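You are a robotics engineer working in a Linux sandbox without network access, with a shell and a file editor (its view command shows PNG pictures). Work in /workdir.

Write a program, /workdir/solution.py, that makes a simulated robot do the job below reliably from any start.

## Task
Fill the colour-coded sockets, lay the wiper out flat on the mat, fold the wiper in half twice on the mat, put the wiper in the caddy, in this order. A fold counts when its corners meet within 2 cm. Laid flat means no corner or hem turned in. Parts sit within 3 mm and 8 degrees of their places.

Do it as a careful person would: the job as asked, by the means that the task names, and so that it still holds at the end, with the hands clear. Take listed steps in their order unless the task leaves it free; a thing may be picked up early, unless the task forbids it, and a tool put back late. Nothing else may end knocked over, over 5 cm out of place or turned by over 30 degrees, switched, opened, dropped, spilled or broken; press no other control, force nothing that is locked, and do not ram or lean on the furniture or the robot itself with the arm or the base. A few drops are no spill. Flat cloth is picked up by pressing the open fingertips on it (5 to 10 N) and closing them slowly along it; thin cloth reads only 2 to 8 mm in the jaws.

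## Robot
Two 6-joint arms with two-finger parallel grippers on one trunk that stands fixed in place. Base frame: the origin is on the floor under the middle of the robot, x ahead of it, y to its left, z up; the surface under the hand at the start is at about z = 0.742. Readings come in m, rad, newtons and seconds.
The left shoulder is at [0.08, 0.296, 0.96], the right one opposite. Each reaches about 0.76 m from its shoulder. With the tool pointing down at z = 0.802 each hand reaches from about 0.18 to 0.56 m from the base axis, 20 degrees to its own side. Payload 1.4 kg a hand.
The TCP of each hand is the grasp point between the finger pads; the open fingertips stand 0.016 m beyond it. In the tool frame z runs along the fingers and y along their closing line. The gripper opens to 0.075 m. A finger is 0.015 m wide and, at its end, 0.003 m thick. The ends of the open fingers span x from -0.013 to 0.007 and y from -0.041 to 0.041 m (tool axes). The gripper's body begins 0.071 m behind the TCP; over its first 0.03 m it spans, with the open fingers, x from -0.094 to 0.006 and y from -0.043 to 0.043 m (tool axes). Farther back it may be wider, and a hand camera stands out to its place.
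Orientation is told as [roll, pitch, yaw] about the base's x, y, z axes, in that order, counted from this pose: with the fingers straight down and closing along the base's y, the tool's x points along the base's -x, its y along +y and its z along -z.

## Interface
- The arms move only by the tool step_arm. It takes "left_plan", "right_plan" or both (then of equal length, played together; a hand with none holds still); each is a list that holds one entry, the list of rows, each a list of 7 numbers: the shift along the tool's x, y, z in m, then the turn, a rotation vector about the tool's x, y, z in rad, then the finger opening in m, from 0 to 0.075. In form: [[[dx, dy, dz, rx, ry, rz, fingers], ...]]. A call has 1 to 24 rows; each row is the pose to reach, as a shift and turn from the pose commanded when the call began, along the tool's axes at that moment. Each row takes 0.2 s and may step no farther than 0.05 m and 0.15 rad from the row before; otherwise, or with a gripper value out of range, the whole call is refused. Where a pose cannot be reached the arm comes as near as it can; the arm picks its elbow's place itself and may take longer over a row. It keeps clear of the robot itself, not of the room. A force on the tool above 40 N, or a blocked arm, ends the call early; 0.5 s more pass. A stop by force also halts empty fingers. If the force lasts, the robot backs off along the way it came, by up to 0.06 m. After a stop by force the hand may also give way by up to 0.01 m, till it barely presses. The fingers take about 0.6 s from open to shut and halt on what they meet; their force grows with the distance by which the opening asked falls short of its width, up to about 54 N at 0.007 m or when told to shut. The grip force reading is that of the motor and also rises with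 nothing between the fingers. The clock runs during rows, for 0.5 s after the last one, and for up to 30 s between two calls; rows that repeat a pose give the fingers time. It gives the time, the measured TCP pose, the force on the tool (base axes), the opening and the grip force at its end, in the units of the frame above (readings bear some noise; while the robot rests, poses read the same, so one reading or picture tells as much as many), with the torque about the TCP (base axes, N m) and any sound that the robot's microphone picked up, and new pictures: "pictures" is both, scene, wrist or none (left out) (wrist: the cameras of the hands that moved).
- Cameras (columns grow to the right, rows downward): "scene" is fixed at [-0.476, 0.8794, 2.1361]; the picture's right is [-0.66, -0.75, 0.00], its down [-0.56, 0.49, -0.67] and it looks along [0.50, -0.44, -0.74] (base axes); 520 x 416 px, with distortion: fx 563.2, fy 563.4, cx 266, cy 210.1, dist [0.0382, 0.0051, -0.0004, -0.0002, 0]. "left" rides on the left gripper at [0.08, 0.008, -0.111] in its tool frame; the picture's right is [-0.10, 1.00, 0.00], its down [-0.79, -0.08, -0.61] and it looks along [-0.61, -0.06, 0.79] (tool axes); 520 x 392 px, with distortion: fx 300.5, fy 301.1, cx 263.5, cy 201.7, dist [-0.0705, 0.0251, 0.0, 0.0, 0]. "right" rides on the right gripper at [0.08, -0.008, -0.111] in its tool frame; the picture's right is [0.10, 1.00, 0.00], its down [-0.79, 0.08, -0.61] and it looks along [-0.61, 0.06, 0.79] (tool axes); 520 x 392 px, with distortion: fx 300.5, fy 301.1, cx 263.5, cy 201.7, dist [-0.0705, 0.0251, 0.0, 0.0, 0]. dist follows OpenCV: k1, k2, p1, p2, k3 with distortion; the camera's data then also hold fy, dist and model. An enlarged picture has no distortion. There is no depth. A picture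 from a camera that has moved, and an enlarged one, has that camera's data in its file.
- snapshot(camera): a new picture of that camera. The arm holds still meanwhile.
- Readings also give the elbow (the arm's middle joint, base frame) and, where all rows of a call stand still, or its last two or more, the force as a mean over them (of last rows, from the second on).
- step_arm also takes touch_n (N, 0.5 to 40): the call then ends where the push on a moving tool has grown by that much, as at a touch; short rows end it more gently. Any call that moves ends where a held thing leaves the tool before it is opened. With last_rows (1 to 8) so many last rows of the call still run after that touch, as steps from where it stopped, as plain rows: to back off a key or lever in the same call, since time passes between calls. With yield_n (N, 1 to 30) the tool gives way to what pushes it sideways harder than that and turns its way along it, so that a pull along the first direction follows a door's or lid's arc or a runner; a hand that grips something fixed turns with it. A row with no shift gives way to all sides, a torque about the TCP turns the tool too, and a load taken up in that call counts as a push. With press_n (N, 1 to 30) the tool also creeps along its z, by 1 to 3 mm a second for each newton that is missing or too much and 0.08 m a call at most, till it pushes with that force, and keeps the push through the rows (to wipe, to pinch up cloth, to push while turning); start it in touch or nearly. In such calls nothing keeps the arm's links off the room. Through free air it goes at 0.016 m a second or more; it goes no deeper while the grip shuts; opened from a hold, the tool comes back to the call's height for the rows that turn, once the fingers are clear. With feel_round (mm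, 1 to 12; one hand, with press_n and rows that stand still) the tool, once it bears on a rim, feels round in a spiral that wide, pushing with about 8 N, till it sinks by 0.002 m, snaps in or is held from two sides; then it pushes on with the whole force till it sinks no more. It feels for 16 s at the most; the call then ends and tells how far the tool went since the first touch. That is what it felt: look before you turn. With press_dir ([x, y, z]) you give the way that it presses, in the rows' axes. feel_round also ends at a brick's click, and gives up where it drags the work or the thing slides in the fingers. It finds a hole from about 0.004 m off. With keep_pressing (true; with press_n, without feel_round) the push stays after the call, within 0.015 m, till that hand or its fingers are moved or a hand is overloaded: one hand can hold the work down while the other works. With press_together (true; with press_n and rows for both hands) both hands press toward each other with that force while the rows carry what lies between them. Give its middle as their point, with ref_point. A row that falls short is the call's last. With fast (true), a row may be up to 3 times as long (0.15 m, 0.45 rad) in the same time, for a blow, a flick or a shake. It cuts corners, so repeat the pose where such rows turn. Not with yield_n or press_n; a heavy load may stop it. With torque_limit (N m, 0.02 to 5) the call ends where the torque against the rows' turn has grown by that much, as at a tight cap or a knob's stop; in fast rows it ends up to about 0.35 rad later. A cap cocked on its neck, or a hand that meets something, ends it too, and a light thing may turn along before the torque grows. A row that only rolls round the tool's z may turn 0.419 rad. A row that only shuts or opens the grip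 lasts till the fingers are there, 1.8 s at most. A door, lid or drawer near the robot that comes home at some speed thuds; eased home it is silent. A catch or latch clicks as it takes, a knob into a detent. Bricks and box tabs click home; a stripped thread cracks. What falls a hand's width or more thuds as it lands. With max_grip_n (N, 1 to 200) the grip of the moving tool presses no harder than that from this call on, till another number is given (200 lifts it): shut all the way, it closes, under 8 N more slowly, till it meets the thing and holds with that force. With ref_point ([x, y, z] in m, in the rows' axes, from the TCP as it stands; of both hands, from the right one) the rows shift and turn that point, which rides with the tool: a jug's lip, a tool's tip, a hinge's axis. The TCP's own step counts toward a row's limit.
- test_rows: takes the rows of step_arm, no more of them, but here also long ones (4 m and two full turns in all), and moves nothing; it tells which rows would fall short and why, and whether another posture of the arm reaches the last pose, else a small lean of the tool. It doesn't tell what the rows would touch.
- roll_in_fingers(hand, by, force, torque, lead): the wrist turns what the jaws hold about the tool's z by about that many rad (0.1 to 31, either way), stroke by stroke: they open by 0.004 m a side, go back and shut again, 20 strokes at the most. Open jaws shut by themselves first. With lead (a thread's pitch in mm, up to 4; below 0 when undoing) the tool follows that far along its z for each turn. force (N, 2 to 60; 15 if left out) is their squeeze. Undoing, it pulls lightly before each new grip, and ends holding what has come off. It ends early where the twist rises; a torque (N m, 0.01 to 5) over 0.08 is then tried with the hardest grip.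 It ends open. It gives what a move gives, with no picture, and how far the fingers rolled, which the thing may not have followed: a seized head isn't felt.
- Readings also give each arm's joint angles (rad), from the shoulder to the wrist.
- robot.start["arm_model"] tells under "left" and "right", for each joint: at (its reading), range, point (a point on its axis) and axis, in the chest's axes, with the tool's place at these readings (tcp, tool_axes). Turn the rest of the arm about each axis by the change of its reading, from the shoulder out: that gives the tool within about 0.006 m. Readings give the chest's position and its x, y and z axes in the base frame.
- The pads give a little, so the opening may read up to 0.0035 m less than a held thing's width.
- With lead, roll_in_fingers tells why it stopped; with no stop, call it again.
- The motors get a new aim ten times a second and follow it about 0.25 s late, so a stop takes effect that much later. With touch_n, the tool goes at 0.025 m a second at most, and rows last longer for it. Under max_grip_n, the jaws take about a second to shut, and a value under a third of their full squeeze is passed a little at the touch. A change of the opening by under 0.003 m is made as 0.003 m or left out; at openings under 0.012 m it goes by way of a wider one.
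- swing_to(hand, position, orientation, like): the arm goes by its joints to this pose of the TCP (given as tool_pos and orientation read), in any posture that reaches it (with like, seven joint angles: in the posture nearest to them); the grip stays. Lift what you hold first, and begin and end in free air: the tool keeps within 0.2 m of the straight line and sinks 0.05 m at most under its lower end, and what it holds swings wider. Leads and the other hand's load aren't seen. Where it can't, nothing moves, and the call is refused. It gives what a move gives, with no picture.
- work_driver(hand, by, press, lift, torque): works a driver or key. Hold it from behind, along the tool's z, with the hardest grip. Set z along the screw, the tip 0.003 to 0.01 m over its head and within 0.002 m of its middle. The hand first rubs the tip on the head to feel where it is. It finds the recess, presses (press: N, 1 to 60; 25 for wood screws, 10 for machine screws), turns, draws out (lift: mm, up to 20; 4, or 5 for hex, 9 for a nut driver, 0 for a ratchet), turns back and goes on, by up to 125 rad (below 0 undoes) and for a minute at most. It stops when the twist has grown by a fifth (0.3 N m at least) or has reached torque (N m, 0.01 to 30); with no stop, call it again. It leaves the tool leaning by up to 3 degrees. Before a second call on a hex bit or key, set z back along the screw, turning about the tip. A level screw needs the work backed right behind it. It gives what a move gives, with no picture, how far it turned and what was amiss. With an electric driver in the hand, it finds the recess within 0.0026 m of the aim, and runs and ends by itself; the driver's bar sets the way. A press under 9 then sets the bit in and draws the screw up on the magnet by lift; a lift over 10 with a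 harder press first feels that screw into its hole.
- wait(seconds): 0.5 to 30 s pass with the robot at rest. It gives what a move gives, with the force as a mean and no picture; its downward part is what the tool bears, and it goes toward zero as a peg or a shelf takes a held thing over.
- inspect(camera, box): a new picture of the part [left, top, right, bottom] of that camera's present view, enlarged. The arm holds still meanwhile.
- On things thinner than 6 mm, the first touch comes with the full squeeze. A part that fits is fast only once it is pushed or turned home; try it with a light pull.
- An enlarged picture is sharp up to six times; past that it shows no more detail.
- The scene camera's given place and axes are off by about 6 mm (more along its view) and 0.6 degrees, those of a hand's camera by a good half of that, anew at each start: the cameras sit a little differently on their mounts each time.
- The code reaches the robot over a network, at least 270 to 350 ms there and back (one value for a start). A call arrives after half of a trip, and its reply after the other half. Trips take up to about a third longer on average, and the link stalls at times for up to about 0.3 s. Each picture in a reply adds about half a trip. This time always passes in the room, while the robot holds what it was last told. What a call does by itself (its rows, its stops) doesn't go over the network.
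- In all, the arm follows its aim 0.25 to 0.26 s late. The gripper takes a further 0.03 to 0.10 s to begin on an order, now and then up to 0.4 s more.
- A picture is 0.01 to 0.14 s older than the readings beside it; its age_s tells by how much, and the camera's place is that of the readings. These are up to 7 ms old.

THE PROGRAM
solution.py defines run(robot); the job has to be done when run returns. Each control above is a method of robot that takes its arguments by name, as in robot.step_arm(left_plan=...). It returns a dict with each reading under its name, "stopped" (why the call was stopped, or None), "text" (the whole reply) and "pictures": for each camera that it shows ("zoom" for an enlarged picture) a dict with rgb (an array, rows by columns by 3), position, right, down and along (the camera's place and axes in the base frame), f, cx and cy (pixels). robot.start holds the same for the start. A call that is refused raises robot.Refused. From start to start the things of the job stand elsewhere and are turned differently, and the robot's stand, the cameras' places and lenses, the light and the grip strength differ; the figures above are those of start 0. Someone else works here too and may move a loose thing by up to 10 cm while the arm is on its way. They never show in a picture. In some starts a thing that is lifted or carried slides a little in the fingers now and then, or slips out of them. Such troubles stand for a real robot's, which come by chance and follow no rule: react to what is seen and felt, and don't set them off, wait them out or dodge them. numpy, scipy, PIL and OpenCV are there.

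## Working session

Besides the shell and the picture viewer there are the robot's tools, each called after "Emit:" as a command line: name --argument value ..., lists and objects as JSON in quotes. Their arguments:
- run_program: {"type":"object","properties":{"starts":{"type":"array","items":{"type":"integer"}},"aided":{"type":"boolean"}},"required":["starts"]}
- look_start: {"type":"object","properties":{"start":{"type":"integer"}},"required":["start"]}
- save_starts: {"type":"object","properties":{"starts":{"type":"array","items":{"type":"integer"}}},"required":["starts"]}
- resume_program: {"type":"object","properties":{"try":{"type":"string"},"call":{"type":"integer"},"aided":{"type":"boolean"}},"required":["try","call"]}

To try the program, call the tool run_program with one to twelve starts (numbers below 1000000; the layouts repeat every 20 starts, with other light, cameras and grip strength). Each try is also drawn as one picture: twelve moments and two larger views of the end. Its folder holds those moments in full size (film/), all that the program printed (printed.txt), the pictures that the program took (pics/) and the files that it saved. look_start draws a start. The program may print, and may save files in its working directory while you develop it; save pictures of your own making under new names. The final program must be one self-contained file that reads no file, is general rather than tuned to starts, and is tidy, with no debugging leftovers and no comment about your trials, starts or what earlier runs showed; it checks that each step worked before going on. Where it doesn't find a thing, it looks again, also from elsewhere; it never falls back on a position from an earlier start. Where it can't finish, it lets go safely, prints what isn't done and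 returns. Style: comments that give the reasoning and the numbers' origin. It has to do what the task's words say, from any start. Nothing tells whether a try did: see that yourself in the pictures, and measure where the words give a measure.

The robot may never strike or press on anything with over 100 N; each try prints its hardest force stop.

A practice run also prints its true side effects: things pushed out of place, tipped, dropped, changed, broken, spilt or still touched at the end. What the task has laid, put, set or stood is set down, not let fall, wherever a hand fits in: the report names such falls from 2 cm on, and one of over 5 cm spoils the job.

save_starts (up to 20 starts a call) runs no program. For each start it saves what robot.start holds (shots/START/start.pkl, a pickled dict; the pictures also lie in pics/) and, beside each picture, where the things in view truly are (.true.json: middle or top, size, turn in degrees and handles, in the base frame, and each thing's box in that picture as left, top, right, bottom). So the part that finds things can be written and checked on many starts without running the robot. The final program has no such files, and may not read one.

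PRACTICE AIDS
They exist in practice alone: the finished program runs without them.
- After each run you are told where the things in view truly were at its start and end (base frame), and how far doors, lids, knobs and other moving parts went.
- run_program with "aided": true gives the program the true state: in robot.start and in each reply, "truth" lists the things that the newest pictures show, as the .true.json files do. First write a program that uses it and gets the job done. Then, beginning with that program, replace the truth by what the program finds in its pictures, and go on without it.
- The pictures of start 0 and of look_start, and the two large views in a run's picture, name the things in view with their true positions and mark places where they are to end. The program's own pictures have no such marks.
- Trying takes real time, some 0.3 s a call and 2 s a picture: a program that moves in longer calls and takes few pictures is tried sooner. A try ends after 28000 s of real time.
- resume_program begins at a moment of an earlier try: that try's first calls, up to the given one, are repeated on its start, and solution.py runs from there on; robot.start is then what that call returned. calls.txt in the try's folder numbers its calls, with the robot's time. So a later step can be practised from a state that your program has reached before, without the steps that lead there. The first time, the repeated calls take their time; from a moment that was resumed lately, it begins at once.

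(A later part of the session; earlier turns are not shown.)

```bash
cd /workdir && cat src/20_arm.py
```

```text
# ---------------------------------------------------------------------------------------------
# The arms: joint model, calibration and motion
# ---------------------------------------------------------------------------------------------

JOINTS = [0, 1, 3, 4, 5, 6]     # of the seven angles read, the third belongs to no joint
DEG = np.pi / 180

# What is unknown of an arm, as (typical value, spread); both come from fitting this model to
# pictures of the mat's grid.  The wrist's zero points are by far the largest part.
ERRORS = np.array(
    [(0, s * DEG) for s in (0.7, 0.7, 0.7, 4, 2, 3)]                    # 0-5   joint zeros
    + [(0, s) for s in (0.02, 0.015, 0.004)]                            # 6-8   place of the arm's foot
    + [(0, 0.4 * DEG), (-0.9 * DEG, 0.3 * DEG)]                         # 9-10  lean of that foot
    + [(0, s) for s in (0.003, 0.003, 0.005)]                           # 11-13 camera on its mount
    + [(0, 0.3 * DEG)] * 3                                              # 14-16 turn of that camera
    + [(0.33 * DEG, 0.15 * DEG)] * 2                                    # 17-18 wrist sag per N m
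    + [(0.16 * DEG, 0.06 * DEG)])                                       # 19    half the gears' play
STIFFNESS = np.array([80, 80, 80, 12, 12, 12])   # N m per rad, from pressing on the mat
# The open fingers' corners that the camera sees outermost: the opening and one finger's thickness apart.
APEXES = np.array([[0.0065, -0.039, -0.0012], [0.0065, 0.039, -0.0012]])
# Hulls of a shut finger and of the gripper's body, from the fingertips, as the hand's camera shows them.
FINGER = np.array([(x, y, z) for z, far, thick in ((0.001, -0.004, 0.004), (-0.08, -0.068, 0.028))
                   for x in (0.0075, far) for y in (-0.001, thick)])
PALM = np.array([(x, y, z) for x, z, half in ((0.01, -0.073, 0.068), (-0.06, -0.065, 0.068), (-0.06, -0.125, 0.07),
                                              (0.01, -0.11, 0.05)) for y in (-half, half)])
DECK = 0.16, 0.865      # the front and the top of the robot's own deck, as the hands' cameras show them


def hand_room(p, R, opening, points):
    """How far a hand at this pose, with its camera, stays from the nearest of the points."""
    x, y, z = ((np.reshape(points, (-1, 3)) - p) @ R).T
    y, up = np.abs(y), np.maximum(-z, 0)

    def outside(*gaps):
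        return np.linalg.norm([np.maximum(np.maximum(low, high), 0) for low, high in gaps], axis=0)

    # A finger is a wedge: going up, it gains 0.7 mm in breadth and 0.32 mm in thickness per mm.
    finger = outside((-0.013 - 0.7 * up - x, x - 0.008), (opening / 2 - y, y - opening / 2 - 0.003 - 0.32 * up),
                     (z, up - 0.09))
    body = outside((-0.094 - x, x - 0.01), (y - 0.07, 0), (0.072 - up, 0))
    camera = outside((-x, x - 0.1), (y - 0.025, 0), (0.12 - up, 0))
    return np.min([finger, body, camera], initial=1.0)


class Arm:
    """Turns what one arm reads into where its hand truly is, and back."""

    def __init__(self, start, name):
        self.name = name
        self.side = 1 if name == "left" else -1
        model = start["arm_model"][name]
        origin, axes = np.array(start["chest position"]), np.array(start["chest axes"]).T
        self.home = np.array(model["at"])[JOINTS]
        self.limits = np.array(model["range"])[JOINTS]
        self.pivots = origin + np.array(model["point"])[JOINTS] @ axes.T
        self.axes = unit(np.array(model["axis"])[JOINTS] @ axes.T)
        self.home_R = orthonormal(axes @ np.array(model["tool_axes"]).T)
        self.home_p = origin + axes @ model["tcp"] + self.home_R @ TIP
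        self.foot = self.pivots[0, :2]

        self.errors = ERRORS[:, 0].copy()
        self.sightings = []         # (joint angles, their last directions, camera as read, camera as seen)
        self.apex_rays = None       # directions of the open fingertips in the camera's frame
        self.q = self.home
        self.way = np.zeros(6)
        self.read(start)
        self.command = self.read_p, self.read_R
        self.anchored = False       # whether the command is known exactly
        self.gap = OPEN
        camera = Camera(start["pictures"][name])
        self.lens = camera
        self.mount_p = self.read_R.T @ (camera.p - self.read_p)
        self.mount_R = self.read_R.T @ camera.R

    def read(self, reply):
        def value(key):
            return np.array(reply[f"{self.name}_{key}"], float)

        q = value("joint angles")[JOINTS]
        self.way = np.clip(self.way + (q - self.q) / 0.003, -1, 1)     # the play is crossed in about 0.006 rad
        self.stretched = min(self.q[2], q[2]) < 0.75
        self.q = q
        self.read_R = Rotation.from_euler("xyz", value("orientation")).as_matrix() @ DOWN
        self.read_p = value("tool_pos") + self.read_R @ TIP
        self.force = value("ft_force")
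        self.width = float(value("finger_gap"))

    def chain(self, q):
        """Fingertip pose, joint axes and joint points at the angles q (which may be stacked)."""
        R, t = np.eye(3), np.zeros(3)
        axes, pivots = [], []
        for j in range(6):
            axes.append(np.broadcast_to(R @ self.axes[j], q.shape[:-1] + (3,)))
            pivots.append(np.broadcast_to(R @ self.pivots[j] + t, q.shape[:-1] + (3,)))
            R = R @ turn((q[..., j, None] - self.home[j]) * self.axes[j])
            t = pivots[-1] - R @ self.pivots[j]
        return R @ self.home_p + t, R @ self.home_R, np.stack(axes, -2), np.stack(pivots, -2)

    def correct(self, p, R, q, way=0.0, errors=None):
        """The true fingertip pose for a pose read at the angles q."""
        e = self.errors if errors is None else errors
        p0, R0, axes, pivots = self.chain(q)
        # The hand's weight (about 0.7 kg, 0.1 m behind the tips, and two 0.4 kg motors) bends the
        # wrist and, where it outweighs friction, settles which side of its play a joint rests on.
        arm = 0.7 * ((p0 + R0 @ [-0.04, 0, -0.106])[..., None, :] - pivots)
        arm[..., 3, :] += 0.4 * (pivots[..., 4, :] + pivots[..., 5, :] - 2 * pivots[..., 3, :])
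        arm[..., 4, :] += 0.4 * (pivots[..., 5, :] - pivots[..., 4, :])
        load = (np.cross(arm, -9.81 * UP) * axes).sum(-1) * [1, 0, 0, 1, 1, 1]
        play = e[19] * np.tanh((load - 0.05 * way) / 0.04) * [1, 0, 0, 1, 1, 1]
        p1, R1, _, _ = self.chain(q + e[:6] + load * [0, 0, 0, e[17], e[18], 0] + play)
        lean = turn([e[9], e[10], 0])
        change = lean @ R1 @ np.swapaxes(R0, -1, -2)
        p1 = self.pivots[0] + (p1 - self.pivots[0]) @ lean.T + e[6:9]
        return p1 + (change @ (p - p0)[..., None])[..., 0], change @ R

    @property
    def pose(self):
        return self.correct(self.read_p, self.read_R, self.q, self.way)

    def mount(self, errors=None):
        """The camera's true place and axes in the fingertips' frame."""
        e = self.errors if errors is None else errors
        return self.mount_p + e[11:14], turn(e[14:17]) @ self.mount_R

    def camera_at(self, p, R, camera=None):
        """This hand's camera with the fingertips truly at the given pose."""
        mount_p, mount_R = self.mount()
        return (camera or self.lens).placed(p + R @ mount_p, R @ mount_R)

    def pose_of(self, camera):
        """The fingertip pose that goes with a true pose of this hand's camera."""
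        mount_p, mount_R = self.mount()
        R = camera.R @ mount_R.T
        return camera.p - R @ mount_p, R

    def true_camera(self, picture):
        camera = Camera(picture)
        R = camera.R @ self.mount_R.T
        p = camera.p - R @ self.mount_p
        true = self.camera_at(*self.correct(p, R, self.q, self.way), camera)
        true.reading = self.q, self.way, p, R
        true.clear = self.unhidden(camera, self.width)
        if true.p[0] < DECK[0] + 0.02:      # from here the deck may be in the way
            size = camera.rgb.shape[1::-1]
            pixels = plane_grid(np.divide(size, 2), np.divide(size, 2), 4).transpose(1, 0, 2)
            past_deck = (true.on_plane(pixels, DECK[1])[..., 0] > DECK[0] + 0.003).astype(np.uint8)
            true.clear &= cv2.resize(past_deck, size) > 0
        return true

    def unhidden(self, camera, opening):
        """The pixels of this hand's camera that its own gripper leaves free."""
        view = self.camera_at(np.zeros(3), np.eye(3), camera)
        hidden = np.zeros(camera.rgb.shape[:2], np.uint8)
        for corners in (FINGER + [0, opening / 2, 0], (FINGER + [0, opening / 2, 0]) * [1, -1, 1], PALM):
            cv2.fillConvexPoly(hidden, cv2.convexHull(np.round(view.pixel(corners)).astype(np.int32)), 1)
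        return hidden == 0

    def learn(self, seen):
        """Refits the errors with one more picture whose true pose is known."""
        self.sightings.append((*seen.reading, seen.p, seen.R))
        self.refit()

    def refit(self):
        q, way, p, R, seen_p, seen_R = map(np.array, zip(*self.sightings))

        def misfit(scaled, trust):
            e = ERRORS[:, 0] + scaled * ERRORS[:, 1]
            true_p, true_R = self.correct(p, R, q, way, e)
            mount_p, mount_R = self.mount(e)
            # A grid picture gives the camera's pose to about 0.5 mm and 0.1 degrees.
            each = np.hstack([(true_p + true_R @ mount_p - seen_p) / 0.0005,
                              rotvec(true_R @ mount_R @ np.swapaxes(seen_R, 1, 2)) / (0.1 * DEG)])
            rest = [scaled]
            if self.apex_rays is not None:
                rays = self.apex_rays @ mount_R.T
                rays = rays / rays[:, 2:]
                apex = mount_p + rays.mean(0) * np.ptp(APEXES[:, 1]) / np.ptp(rays[:, 1])
                rest.append((apex - APEXES.mean(0)) / [0.0005, 0.0004, 0.0008])
            return np.concatenate([(each * trust[:, None]).ravel(), *rest])

        scaled, trust = (self.errors - ERRORS[:, 0]) / ERRORS[:, 1], np.ones(len(q))
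        for _ in range(3):      # pictures that disagree with the others count for less each round
            scaled = least_squares(misfit, scaled, args=(trust,), max_nfev=4).x
            each = misfit(scaled, np.ones(len(q)))[:6 * len(q)].reshape(-1, 6)
            trust = 1 / np.sqrt(1 + (each ** 2).mean(1) / 4)
        self.errors = ERRORS[:, 0] + scaled * ERRORS[:, 1]

    def solve(self, p, R, q=None):
        """Joint angles, as read, that truly put the fingertips at the pose; None if out of reach."""
        q = self.q if q is None else q
        for _ in range(25):
            p0, R0, axes, pivots = self.chain(q)
            p1, R1 = self.correct(p0, R0, q)
            miss = np.r_[p - p1, 0.2 * rotvec(R @ R1.T)]        # 0.2 m: about the hand's length
            if np.linalg.norm(miss) < 1e-4:
                return q
            jacobian = np.vstack([np.cross(axes, p0 - pivots).T, 0.2 * axes.T])
            step = np.linalg.solve(jacobian.T @ jacobian + 1e-5 * np.eye(6), jacobian.T @ miss)
            moved = np.clip(q + step * min(1, 0.5 / np.abs(step).max()), *self.limits.T)
            moved[2] = max(moved[2], 0.3)       # the elbow is straight at about 0.24 rad; stay above it
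            if np.abs(moved - q).max() < 1e-5:
                break
            q = moved
        return None

    def strain(self, q, force):
        """By how much the soft joints must be commanded past q to press straight down with a force."""
        p, _, axes, pivots = self.chain(q)
        return -force * np.cross(axes, p - pivots)[:, 2] / STIFFNESS

    def ease(self, p, R):
        """How far (rad) the pose keeps every joint from its end and the elbow from straight."""
        q = self.solve(p, R, self.home)
        if q is None:
            return -1.0
        return min((q - self.limits[:, 0]).min(), (self.limits[:, 1] - q).min(), (q[2] - 0.45) / 2)

    def least_lean(self, points, axes, least=0.0):
        """The smallest lean for which the hand, turned to axes(lean), reaches all the points; else 0.7."""
        for lean in np.arange(least, 0.66, 0.075):
            if all(self.ease(p, axes(lean)) > 0.03 for p in points):
                return lean
        return 0.7

    def least_tilt(self, points, yaw, least=0.0, roll=0.0):
        return self.least_lean(points, lambda tilt: tool(yaw, tilt, roll), least)

    def outward(self, point):
        """The direction in which the arm points when it reaches for a point."""
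        return angle_of(np.asarray(point)[:2] - self.foot)


class Rig:
    """Both arms and the robot's calls, in true coordinates."""

    def __init__(self, robot):
        self.robot = robot
        self.left, self.right = self.arms = Arm(robot.start, "left"), Arm(robot.start, "right")
        self.scene = Camera(robot.start["pictures"]["scene"])
        self.mat = None             # the mat's middle, once it is found

    def step(self, rows, **options):
        """One call of step_arm; `rows` maps each arm that moves to its rows."""
        plans = {f"{arm.name}_plan": [[[float(v) for v in row] for row in plan]] for arm, plan in rows.items()}
        reply = self.robot.step_arm(**plans, pictures="none", **options)
        for arm in self.arms:
            arm.read(reply)
        for arm, plan in rows.items():
            arm.gap = float(plan[-1][6])
        return reply

    def follow(self, paths, **options):
        """Runs each arm through its list of (place, axes, opening), all lists equally long.

        A fourth entry, if there is one, is a force (N) with which the tips are to press down there.
        Returns why the robot stopped early, or None.
        """
        aims = {}
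        for arm, path in paths.items():
            q, aims[arm] = arm.q, []
            for p, R, gap, *press in path:
                q = arm.solve(p, R, q)
                if q is None:
                    raise Unfinished(f"the {arm.name} hand can't reach {np.round(p, 3)}")
                p, R = arm.chain(q + arm.strain(q, sum(press)))[:2]
                aims[arm].append((p - R @ TIP, R, gap))
        rows = {arm: [(arm.command[0] - arm.command[1] @ TIP, arm.command[1], arm.gap)] for arm in aims}
        for i in range(len(path)):      # rows longer than the robot takes (0.05 m, 0.15 rad) are split
            pairs = {arm: (rows[arm][-1], aims[arm][i]) for arm in aims}
            count = int(max(max(dist(a[0], b[0]) / 0.048, np.linalg.norm(rotvec(a[1].T @ b[1])) / 0.145)
                            for a, b in pairs.values())) + 1
            for arm, (a, b) in pairs.items():
                rows[arm] += [(*between(a, b, (k + 1) / count), b[2]) for k in range(count)]
        for first in range(0, len(rows[arm]) - 1, 24):
            plans = {}
            for arm, plan in rows.items():
                p0, R0, _ = plan[first]
                plans[arm] = [[*(R0.T @ (p - p0)), *rotvec(R0.T @ R), gap] for p, R, gap in plan[first + 1:first + 25]]
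            reply = self.step(plans, **options)
            stopped = reply["stopped"] or ("a row fell short" if "short" in reply["text"] else None)
            for arm, plan in rows.items():
                p, R, _ = plan[:first + 25][-1]
                arm.command = p + R @ TIP, R
            if stopped:
                # After a stop the robot takes the places reached as its command, for both arms.
                for arm in self.arms if reply["stopped"] else rows:
                    arm.command, arm.anchored = (arm.read_p, arm.read_R), False
                return stopped
        return None

    def line(self, goals, pace=0.04, hold=0):
        """Straight paths from the commanded poses to the goals, in rows of at most `pace` m."""
        starts, count = {}, 1
        for arm, (p, R, _) in goals.items():
            q = arm.solve(*arm.correct(*arm.command, arm.q))
            starts[arm] = p0, R0 = arm.correct(*arm.command, arm.q if q is None else q)
            count = max(count, dist(p, p0) / pace, np.linalg.norm(rotvec(R0.T @ R)) / min(0.12, 6 * pace))
        shares = np.r_[np.linspace(0, 1, int(np.ceil(count)) + 1)[1:], np.ones(hold)]
        paths = {}
        for arm, (p, R, gap) in goals.items():
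            paths[arm] = [(*between(starts[arm], (p, R), s), arm.gap if gap is None else gap) for s in shares]
        return paths

    def move(self, goals, pace=0.04, hold=0, **options):
        """Moves arms straight to their (place, axes, opening); an opening of None stays."""
        return self.follow(self.line(goals, pace, hold), **options)

    def fly(self, goals, pace=0.04, hold=0, **options):
        """A move that ends in free air, and must not be stopped."""
        stopped = self.move(goals, pace, hold, **options)
        if stopped:
            raise Unfinished(f"a move was cut short: {stopped}")
        for arm, (p, _, _) in goals.items():
            if not arm.anchored and p[2] > MAT_Z + 0.07:
                self.anchor(arm)

    def withdraw(self, arms, height, pace=0.04):
        """Raises hands to a height; straight up, unless that is out of reach."""
        goals = {}
        for arm in arms:
            p, R = arm.pose
            for back in np.arange(0, 0.15, 0.015):
                goals[arm] = at(p[:2] - back * heading(arm.outward(p)), max(p[2], height)), R, None
                if arm.ease(*goals[arm][:2]) > 0:
                    break
        self.fly(goals, pace)

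    def anchor(self, arm):
        """Rows count from the last command, which a stop leaves uncertain; a swing names it outright."""
        p, R = arm.command
        try:
            reply = self.robot.swing_to(hand=arm.name, position=(p - R @ TIP).tolist(), like=np.insert(arm.q, 2, 0).tolist(),
                                        orientation=Rotation.from_matrix(R @ DOWN).as_euler("xyz").tolist())
        except self.robot.Refused:
            return
        arm.read(reply)
        arm.anchored = True

    def allows(self, arm, poses):
        """Whether the robot would take a hand through these poses; it keeps it clear of its own body."""
        (p0, R0), q, rows = arm.command, arm.q, []
        for p, R in poses:
            q = arm.solve(p, R, q)
            if q is None:
                return False
            p, R = arm.chain(q)[:2]
            rows.append([float(v) for v in (*(R0.T @ (p - R @ TIP - p0 + R0 @ TIP)), *rotvec(R0.T @ R), arm.gap)])
        return "short" not in self.robot.test_rows(**{f"{arm.name}_plan": [rows]})["text"]

    def grip(self, openings, rows=3, **options):
        """Sets the fingers without moving the arms."""
        return self.step({arm: [[0] * 6 + [gap]] * rows for arm, gap in openings.items()}, **options)

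    def look(self, arm, box=None):
        """A picture from a hand, enlarged to `box` if given, with the camera's true pose."""
        if arm.stretched:       # a move to or from a nearly straight elbow leaves the wrist swinging for a second
            arm.read(self.robot.wait(seconds=1.2))
        if box is None:
            return arm.true_camera(self.robot.snapshot(camera=arm.name)["pictures"][arm.name])
        return arm.true_camera(self.robot.inspect(camera=arm.name, box=[int(v) for v in box])["pictures"]["zoom"])
```

```bash
cd /workdir && cat src/55_kitting.py src/60_wiper.py
```

```text
# ---------------------------------------------------------------------------------------------
# Step 1: the parts go into their sockets, by the left hand
# ---------------------------------------------------------------------------------------------

GRIP_HEIGHT = 0.029     # fingertips above a part's foot: 9 mm are left over the strip when it is home
GRIP_AHEAD = 0.004      # the pads' middle lies this far ahead of the fingertips' line
ABOVE_PARTS = 0.85      # fingertips at this height clear the tallest part, even in its socket


class Kitting:
    def __init__(self, rig):
        self.rig, self.arm = rig, rig.left
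        self.parts, self.caddy = kit(), Caddy()
        self.held = None        # the part in the fingers,
        self.in_hand = None     # and its foot and axis in their frame
        self.glimpses = []      # pictures from places where a part was not as expected
        self.chance = np.random.default_rng(0)

    def floor_at(self, xy):
        if self.caddy.within(CADDY_BOX, xy):
            return TRAY_Z if self.caddy.within(TRAY_BOX, xy) else STRIP_Z
        return MAT_Z if (np.abs(xy[:2] - self.rig.mat) < MAT_HALF).all() else TABLE_Z

    def things(self, but=None):
        """Points on the parts, to keep clear of."""
        return np.reshape([part.surface() for part in self.parts if part is not but and part.foot is not None], (-1, 3))

    def survey(self):
        """Finds the caddy and all the parts; if some are missing, it looks from more places."""
        arm, caddy = self.arm, self.caddy
        cameras, self.glimpses = self.glimpses, []
        rounds = [[(0.2, 0.3, 0.95, 0), (0.31, 0.37, 0.95, 0), (0.39, 0.3, 0.94, 0)],
                  [(0.3, 0.15, 0.95, -0.9), (0.22, 0.2, 0.94, -1.5), (0.24, 0.46, 0.94, 1.1), (0.37, 0.45, 0.94, 0.6)],
                  [(0.42, 0.1, 0.93, -0.4), (0.3, -0.03, 0.94, -0.9), (0.22, 0.4, 0.9, -1.2), (0.46, 0.36, 0.9, 0)]]
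        for views in rounds:
            for x, y, z, yaw in views:
                p = np.array([x, y, z])
                self.rig.fly({arm: (p, tool(yaw, arm.least_tilt([p], yaw)), OPEN)}, hold=1)
                cameras.append(self.rig.look(arm))
            if not (any([caddy.sight(camera) for camera in cameras]) if caddy.slots else caddy.read_code(cameras)):
                continue
            for part in self.parts:
                part.seated = self.in_socket(part, cameras)
                home = at(caddy.socket(part), TRAY_Z), UP
                part.foot, part.axis = home if part.seated else part.locate(cameras, self.floor_at)
            # A part that seems to lie may only be seen badly, so that calls for the second round too.
            if all(part.foot is not None and (part.axis[2] > 0.7 or len(cameras) > 5) for part in self.parts):
                return
        if caddy.slots is None:
            raise Unfinished("the caddy's sockets are nowhere to be seen")

    def in_socket(self, part, cameras):
        """Whether pictures show a part standing sunk in its socket."""
        foot, votes = at(self.caddy.socket(part), TRAY_Z), []
        for camera in cameras:
            # Standing on the strip instead, it would show 2 cm higher and longer.
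            match, in_view, _ = part.sunk().overlap(camera, foot, UP)
            votes.append(in_view * np.array([1, match, part.overlap(camera, at(foot, STRIP_Z), UP)[0]]))
        seen, home, proud = np.sum(votes, axis=0)
        # Seated parts give 0.45 to 0.85, one that lies across its socket up to 0.5.  What was felt decides between.
        return home > 0.35 * seen - 0.01 if part.seated else home > max(0.55 * seen, 0.3, proud - 0.08 * seen)

    def close_up(self, point, half=110):
        """An enlarged picture round a point."""
        half = np.array([half, 0.75 * half])
        middle = np.clip(self.arm.camera_at(*self.arm.pose).pixel(point), half, self.arm.lens.clear.shape[::-1] - half)
        return self.rig.look(self.arm, np.r_[middle - half, middle + half])

    def hover(self, part, tips, opening, yaws, tilts):
        """Goes above a part, turned for an easy grip with a free view, and finds it anew from there."""
        arm, others, options = self.arm, self.things(part), []
        above = at(tips, ABOVE_PARTS)
        for yaw in yaws:
            for tilt in {arm.least_tilt([tips, above], yaw, least) for least in tilts}:
                R = tool(yaw, tilt)
                eye = arm.camera_at(above, R).p
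                past_deck = np.interp(DECK[1], [TABLE_Z, eye[2]], [tips[0] - part.radius, eye[0]]) - DECK[0]
                room = min([hand_room(tips + up * UP, R, opening, others) for up in (0, 0.02, 0.04)] + [0.012])
                if tilt < 0.46:
                    # Chance decides between equals, so a second try is not the same as the first.
                    options.append((200 * room + 20 * min(past_deck, 0) - 2 * abs(tilt) - 0.1 * abs(yaw - 0.3)
                                    + 0.3 * self.chance.random() * part.mishaps, yaw, tilt))
        for _, yaw, tilt in sorted(options, reverse=True):
            R = tool(yaw, tilt)
            if self.rig.allows(arm, [(above, R), (tips - [0.006, 0, 0], R)]):
                self.rig.fly({arm: (above, R, opening)}, hold=1)
                self.find_again(part)
                return yaw, R
        raise Unfinished(f"the {part.name} is out of reach")

    def find_again(self, part):
        score, foot, axis = part.refined(self.close_up(part.foot + part.middle * part.axis), part.foot, part.axis, 0.015)
        self.note = round(score, 2)
        if score < 0.45:
            self.glimpses = [self.rig.look(self.arm)]
            raise Unfinished(f"the {part.name} is no longer where it was")
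        part.foot, part.axis = foot, axis

    def take(self, part, tips, R):
        """Goes straight down round a part and grips it.  The arm's lag, read part way, is made up for."""
        arm = self.arm
        lag = np.zeros(2)
        for height in (0.045, 0.02, -0.001):
            self.rig.fly({arm: (tips + at(lag, height), R, None)}, pace=0.015)
            lag += 0.7 * (tips - arm.pose[0])[:2]
        self.rig.grip({arm: 0.0})
        if not -0.005 < arm.width - 2 * part.radius < 0.002:        # the pads give by up to 3.5 mm
            raise Unfinished(f"the fingers didn't close on the {part.name}")
        p, R = arm.pose
        # The fingers have pushed it to the middle between them and squared it to their pads.
        self.held, self.in_hand = part, (R.T @ (part.foot - p) * [1, 0, 1], unit(R.T @ part.axis * [1, 0, 1]))

    def holding(self, foot, yaw):
        """The hand's pose that holds the part upright with its foot at a place."""
        in_hand, axis = self.in_hand
        R = tool(yaw, np.arctan2(-axis[0], -axis[2]))
        return foot - R @ in_hand, R, 0.0

    def held_pose(self):
        p, R = self.arm.pose
        return p + R @ self.in_hand[0], R @ self.in_hand[1]

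    def check_hold(self, stopped):
        part = self.held
        if self.arm.width < part.radius:
            self.held = None
            raise Unfinished(f"the {part.name} slipped from the fingers")
        if stopped:
            raise Unfinished(f"a move with the {part.name} was cut short: {stopped}")

    def carry(self, goal):
        """Takes the hand to a pose, with the held part no higher than the things on the way call for."""
        part, start, others = self.held, self.arm.pose, self.things(self.held)
        count = int(max(dist(start[0][:2], goal[0][:2]) / 0.012, np.linalg.norm(rotvec(start[1].T @ goal[1])) / 0.1))
        poses = [between(start, goal, share) for share in np.linspace(0, 1, count + 2)]
        for p, R in poses:
            ends = p + (self.in_hand[0] + [[0], [0.5 * part.height], [part.height]] * self.in_hand[1]) @ R.T
            lowest = ends[:, 2].min() - part.radius * np.hypot(*(R @ self.in_hand[1])[:2])
            floor = STRIP_Z if self.caddy.within(CADDY_BOX, ends, 0.035).any() else MAT_Z
            below = dist(others[:, None, :2], ends[:, :2]).min(1) < part.radius + 0.012
            p[2] += others[below, 2].max(initial=floor) + 0.012 - lowest
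            while hand_room(p, R, 2 * part.radius, others) < 0.007:
                p[2] += 0.005
        heights = ndimage.maximum_filter1d([p[2] for p, _ in poses], 3)
        corners = [start] + [(at(p, z), R) for (p, R), z in zip(poses, heights)] + [goal]
        path = [(*between(a, b, share), 0.0) for a, b in zip(corners, corners[1:])
                for share in np.linspace(0, 1, int(dist(a[0], b[0]) / 0.018) + 2)[1:]]
        self.check_hold(self.rig.follow({self.arm: path}))

    def set_down(self, goal):
        """Carries the held part to where the hand at this pose rests it on its floor, and lets go."""
        arm, part = self.arm, self.held
        p, R = goal[:2]
        self.carry((p + 0.012 * UP, R))
        self.check_hold(self.rig.move({arm: (p - 0.003 * UP, R, 0.0)}, pace=0.006))
        foot, axis = self.held_pose()
        part.foot, part.axis = foot, UP if axis[2] > 0.7 else unit(at(axis, 0))
        self.let_go(0.016)

    def let_go(self, spare):
        arm = self.arm
        self.rig.grip({arm: 2 * self.held.radius + spare})
        self.held = None
        self.rise()

    def rise(self):
        """Straight up until the fingers are clear of everything."""
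        p, R = self.arm.pose
        if p[2] < ABOVE_PARTS - 0.005:
            self.rig.fly({self.arm: (at(p, ABOVE_PARTS), R, None)}, pace=0.02)

    def sight_socket(self):
        """Measures the caddy from close by, and returns the picture."""
        caddy = self.caddy
        camera = self.close_up(at(caddy.socket(self.held), STRIP_Z + 0.005), 130)

        def labels():
            return fit_edges(camera, caddy.wire, [*caddy.origin, caddy.yaw], [0.004, 0.004, 0.02], [0.004, 0.002, 0.001])

        caddy.sight(camera)
        x, share = labels()
        if share < 0.5 and caddy.sight(self.rig.look(self.arm)):
            x, share = labels()
        if share < 0.5:
            raise Unfinished("the caddy is no longer where it was")
        caddy.origin, caddy.yaw = x[:2], x[2]
        return camera

    def sight_hold(self, camera, slid):
        """Measures how the part now sits in the fingers, given how far it is known to have slid up."""
        part, (p, R), (foot, axis) = self.held, self.arm.pose, self.held_pose()

        def pose(x):    # slid along itself, swung about the closing line, and shifted across the pads
            swung = turn(R[:, 1] * x[1]) @ axis
            return foot + 0.036 * (axis - swung) + x[0] * swung + x[2] * R[:, 1] + x[3] * np.cross(R[:, 1], axis), swung

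        def fit(slide, swing, spread):
            return fit_edges(camera, lambda x: part.wire(camera, *pose(x)), [slide, swing, 0, 0], spread,
                             [0.003, 0.0015, 0.001])

        # One picture hardly tells a slide from a shift, so the part is taken to sit as before while that fits.
        y, share = fit(slid, 0, [0.0002, 0.01, 0.0007, 0.002])
        if share < 0.65:
            guesses = [(slide, swing) for slide in (0, -0.005, -0.01) for swing in (0, 0.15, -0.15)] + [(-0.015, 0)]
            other, better = max((fit(*guess, [0.003, 0.05, 0.0007, 0.001]) for guess in guesses), key=lambda fit: fit[1])
            if better > share + 0.12:
                y, share = other, better
        if share < 0.4:
            raise Unfinished(f"the {part.name} has shifted too far in the fingers")
        foot, axis = pose(y)
        self.in_hand = R.T @ (foot - p), R.T @ axis
        self.note = round(share, 2), (y * [1000, 57, 1000, 1000]).round(1).tolist()

    def insert(self, part):
        """Puts the held part into its socket, which has only 0.8 mm to spare on each side."""
        arm, caddy = self.arm, self.caddy
        # Turned by 0.9 rad toward the empty side, the fingers pass in front of the neighbour.
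        options = []
        for yaw in caddy.yaw + np.arange(-1.2, 1.3, 0.15):
            p, R, _ = self.holding(at(caddy.socket(part), TRAY_Z), yaw)
            room = min(hand_room(p, R, 2 * part.radius + 0.006, self.things(part)), 0.007)
            options.append((room + 0.1 * min(arm.ease(at(p, ABOVE_PARTS), R), 0.05) - 1e-4 * abs(yaw - 0.3), yaw))
        yaw = max(options)[1]

        def go(offset, *heights):
            """Takes the foot through heights over the rim; returns how far it then is from the socket's mouth."""
            poses = [self.holding(at(caddy.socket(part) + offset, STRIP_Z + height), yaw) for height in heights]
            self.check_hold(self.rig.follow({arm: poses}))
            return self.held_pose()[0] - at(caddy.socket(part), STRIP_Z)

        slid = 0.0
        for attempt in range(8):
            # Over the dark hole the foot's edge wouldn't show, so it is measured over the tray's edge.
            self.carry(self.holding(at(caddy.socket(part) + 0.028 * heading(caddy.yaw), STRIP_Z + 0.016), yaw)[:2])
            self.sight_hold(self.sight_socket(), slid)
            # If measuring twice hasn't helped, the aim goes round the measured place.
            aim = 0.0012 * heading(2.4 * attempt) * (attempt > 1)
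            go(0.014 * heading(caddy.yaw), 0.016)
            lag = aim - go(aim, 0.016, 0.016, 0.011, 0.006)[:2]
            self.sight_socket()
            # Friction leaves the hand a millimetre or two off, but alike each time it comes down alike.
            descent, T = (0.012, 0.012, 0.008, 0.004), []
            for _ in range(4):
                miss = aim - go(aim + lag, *descent, 0.001)[:2]
                T.append((miss * 1000).round(1).tolist())
                if dist(miss, 0) < 0.0005:
                    break
                lag += 0.8 * miss
            else:
                go(aim + lag, *descent)
            # Pressed on the rim with 6 N, the soft arm still reads 3 to 5 mm deep; in the hole, 10 or more.
            end = go(aim + lag, -0.002, -0.005, -0.009, -0.013)
            depth = -end[2]
            self.trace.append((self.note, T, (end * 1000).round(1).tolist()))
            if depth > 0.008 and -go(aim + lag, -0.018, -0.023)[2] > 0.016:
                part.foot, part.axis, part.seated = at(caddy.socket(part), TRAY_Z), UP, True
                self.let_go(0.006)
                part.seated = self.in_socket(part, [self.rig.look(arm)])
                return
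            slid = depth - 0.004 if abs(depth - 0.004) > 0.002 else 0.0
            go(aim + lag, 0.0, 0.008, 0.016)
        raise Unfinished(f"the {part.name} won't go into its socket")

    def pick(self, part):
        """Takes a standing part from above."""
        height = part.foot[2] + GRIP_HEIGHT
        # Close to the deck the wrist has room only if the fingers lean back toward the robot.
        tilts = (0, -0.25) if part.foot[0] < DECK[0] + 0.08 else (0,)
        yaw, R = self.hover(part, at(part.foot, height), 2 * part.radius + 0.02, np.arange(-1.8, 1.9, 0.2), tilts)
        self.take(part, at(part.foot[:2] - GRIP_AHEAD * heading(yaw), height), R)

    def free_spot(self):
        """A place on the mat, in easy reach and away from the parts."""
        spots = [np.array([x, self.rig.mat[1] + y]) for x in self.rig.mat[0] - np.array([0.1, 0.15]) for y in (0.1, 0.03)]
        return max(spots, key=lambda spot: dist(self.things(self.held)[:, :2], spot).min(initial=0.12))

    def stand_up(self, part):
        """Stands a fallen part on its foot.  That takes room, so it is first laid out on the mat."""
        arm, opening = self.arm, 2 * part.radius + 0.016

        def tips(height):
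            return part.foot + 0.031 * part.axis + (height - part.radius) * UP

        def nearest(yaw):
            return yaw + wrap(angle_of(part.axis) - yaw, np.pi)

        along = wrap(angle_of(part.axis) + np.array([0, np.pi]))
        yaw, R = self.hover(part, tips(0.004), opening, along, (0,))
        self.take(part, tips(0.004), turn((nearest(yaw) - yaw) * UP) @ R)
        # Facing across its arm, the hand can lean far forward and far back.
        spot, (_, R) = self.free_spot(), arm.pose
        sideways = arm.outward(spot) + np.pi / 2
        facing = sideways if part.axis[:2] @ heading(yaw) < 0 else sideways - np.pi
        self.carry((at(arm.pose[0], arm.pose[0][2] + 0.012), R))
        halfway = turn(wrap(arm.outward(spot) - yaw) * UP) @ R
        self.carry((at(spot, MAT_Z + 0.02), halfway))
        self.set_down((at(spot, MAT_Z + 0.004), turn(wrap(facing - yaw) * UP) @ R))

        # Gripped with the fingers leaning 45 degrees toward its foot, it is upright when they lean as far back.
        self.rig.fly({arm: (at(spot, ABOVE_PARTS), tool(arm.outward(spot)), opening)})
        self.rig.fly({arm: (at(spot, ABOVE_PARTS), tool(sideways), opening)}, hold=1)
        part.foot[2] = MAT_Z + part.radius
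        self.find_again(part)
        yaw = nearest(sideways)
        self.rig.fly({arm: (tips(0.06), tool(yaw, 0.78), opening)})
        self.take(part, tips(0.008), tool(yaw, 0.78))
        upright = self.holding(at(spot, MAT_Z), yaw)
        for goal in ((tips(0.055), arm.pose[1], 0.0), (upright[0] + 0.02 * UP, *upright[1:])):
            self.check_hold(self.rig.move({arm: goal}, pace=0.015))
        self.set_down(upright)
        part.foot[2] = MAT_Z
        self.rig.fly({arm: (at(spot, ABOVE_PARTS), tool(yaw), None)})

    def recover(self):
        """After a mishap: stands or lays what is still held on the mat, and gets the hand clear."""
        arm = self.arm
        if self.held and arm.width > self.held.radius:
            p, R = arm.pose
            foot, axis = self.held_pose()
            lowest = foot[2] - self.held.radius * np.hypot(*axis[:2])
            self.set_down((at(self.free_spot(), MAT_Z + p[2] - lowest), R))
        self.held = None
        if arm.width > 0.003:
            self.rig.grip({arm: min(arm.width + 0.007, OPEN)})
        self.rise()
        self.rig.robot.wait(seconds=2)      # a fallen part has to come to rest

    def run(self):
        self.trace = []
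        self.survey()
        while True:
            left = [part for part in self.parts if not part.seated]
            # Along the row, so that each part has a neighbour on one side only; a troublesome one waits.
            part = min(left, key=lambda part: (part.mishaps // 5, self.caddy.slots[part.colour]), default=None)
            if part is None:
                return
            if part.mishaps >= 8:
                raise Unfinished("not in their sockets: " + ", ".join(part.name for part in left))
            try:
                if part.foot is None:
                    raise Unfinished(f"the {part.name} is nowhere to be seen")
                if part.axis[2] < 0.7:
                    self.stand_up(part)
                self.pick(part)
                self.insert(part)
                if not part.seated:
                    raise Unfinished(f"the {part.name} doesn't show in its socket")
            except Unfinished as mishap:
                print(f"trying again: {mishap}")
                part.mishaps += 1
                self.recover()
                self.survey()


# ---------------------------------------------------------------------------------------------
# The wiper, as the cameras show it
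# ---------------------------------------------------------------------------------------------

WIPER = np.array([0.338, 0.278])        # its sides, measured in pictures
HEM_Z = MAT_Z + 0.002
PACKET_Z = MAT_Z + 0.005


def red_on_plane(cameras, points):
    """Which of the points the cameras see, and which of those as red."""
    seen = red = 0
    for camera in cameras:
        pixels = camera.pixel(points)
        # Glancing views blur the hem, so they count for less.
        weight = (sample(camera.clear, pixels) > 0.99) * (camera.p[2] - MAT_Z) / dist(points, camera.p) ** 3
        seen, red = seen + weight, red + weight * sample(colour_masks(camera.rgb)["red"], pixels)
    return seen > 0, red > 0.5 * seen


def corner_seen(camera, near, outward):
    """Where a picture shows a corner of the wiper that was within 4 cm of `near`."""
    grid = plane_grid(near, 0.05, 0.001)
    points = grid[opened(red_on_plane([camera], at(grid, HEM_Z))[1], 1)]
    if len(points) < 30:
        raise Unfinished("the wiper's end has been drawn away")
    return points[np.argsort(points @ outward)[-10:]].mean(0) + 0.002 * outward


def edge_seen(camera, near, outward):
    """Where a picture from straight above shows an edge of the packet that was within 2 cm of `near`."""
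    steps = plane_grid([0, 0], [0.025, 0.01], 0.0005)
    seen, red = red_on_plane([camera], at(near + steps @ [outward, across(outward)], PACKET_Z))
    if not 0.1 < red.mean() < 0.9 or seen.mean() < 0.95:
        raise Unfinished("the wiper's edge doesn't show")
    return near + 0.05 * (red.mean() - 0.5) * outward


class Outline:
    """The wiper seen from above, and the four-sided figure that fits it best."""

    def __init__(self, cameras, near, z=HEM_Z):
        grid = plane_grid(near, 0.4, 0.002)
        seen, red = red_on_plane(cameras, at(grid, z))
        pieces = ndimage.label(opened(red, 1))[0]
        cloth = ndimage.binary_fill_holes(pieces == np.bincount(pieces.ravel(), minlength=2)[1:].argmax() + 1)
        self.z, self.area = z, cloth.sum() * 0.002 ** 2
        self.found = self.area > 0.004      # the red gauge shows a third of that at most
        if not self.found:
            return
        around = grown(cloth, 1) & ~cloth
        self.points, self.unseen = grid[cloth], grid[around & ~seen]
        self.hem = grid[around & seen | cloth & grown(around & seen, 1)]

        box = cv2.boxPoints(cv2.minAreaRect(self.points.astype(np.float32))).astype(float)
        self.corners = box[np.argsort(np.arctan2(*(box - box.mean(0)).T[::-1]))]
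        for scale in (0.008, 0.003):
            self.fit_sides(scale)
        self.centre = self.corners.mean(0)

    def depths(self, points):
        """How far points lie inside each side."""
        inward = across(unit(np.roll(self.corners, -1, 0) - self.corners))
        return ((points[..., None, :] - self.corners) * inward).sum(-1)

    def fit_sides(self, scale):
        depths, lines = self.depths(self.hem), []
        for i, (a, b) in enumerate(zip(self.corners, np.roll(self.corners, -1, 0))):
            mine = depths.argmin(1) == i
            share, depth = (self.hem[mine] - a) @ (b - a) / dist(a, b) ** 2, depths[mine, i]
            ends = least_squares(lambda e: np.r_[e[0] + share * (e[1] - e[0]) - depth, 0.3 * e], [0, 0],
                                 loss="soft_l1", f_scale=scale, x_scale=0.01).x
            lines.append(np.cross(*at([a, b] + ends[:, None] * across(unit(b - a)), 1.0)))
        crossings = np.cross(np.roll(lines, 1, 0), lines)
        self.corners = crossings[:, :2] / crossings[:, 2:]

    def facing(self, ahead):
        """Orders the corners near left, near right, far right, far left, looking about along `ahead`."""
        first = np.argmax(unit(self.corners - np.roll(self.corners, 1, 0)) @ -ahead)
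        self.corners = near_left, near_right, far_right, far_left = np.roll(self.corners, -first, 0)
        along, aside = far_left + far_right - near_left - near_right, near_left + far_left - near_right - far_right
        self.size = np.array([dist(along, 0), dist(aside, 0)]) / 2
        self.ahead = unit(unit(along) - across(unit(aside)))
        self.left = across(self.ahead)
        return self

    def flaw(self):
        """How far the hem strays from the figure, and how much of each corner is missing."""
        return np.abs(self.depths(self.hem).min(1)).max(), dist(self.points[:, None], self.corners).min(0)

    def folds(self):
        """How often the wiper is folded, going by its size; None if it lies askew or crumpled."""
        stray, missing = self.flaw()
        for folds, size in enumerate((WIPER, WIPER * [0.5, 1], WIPER / 2)):
            if np.all(np.abs(self.size - size) < 0.016) and stray < 0.03 and missing.max() < 0.03:
                return folds
        return None

    def agrees(self, camera):
        """Whether a later picture still shows the wiper here, to within 8 mm."""
        grid, z = plane_grid(self.centre, 0.3, 0.004), self.z
        seen, red = red_on_plane([camera], at(grid, z))
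        seen &= dist(grid, camera.p[:2]) < 1.2 * (camera.p[2] - z)
        depth = self.depths(grid).min(-1)
        # Folds stand up to 22 mm high, and so hide more of the mat than they lie on.
        raised = self.depths(camera.on_plane(camera.pixel(at(grid, z)), z + 0.022)).min(-1)
        # Where it catches the light it is paler, yet still redder than the table or the mat.
        pale = camera.sample(tints(smooth(camera.rgb, 0.7))[0], at(grid, z)) > 0.25
        wrong = seen & np.where(red, np.maximum(depth, raised) < -0.008, ~pale & (depth > 0.008)) & (depth > -0.04)
        return wrong.sum() < 40
```

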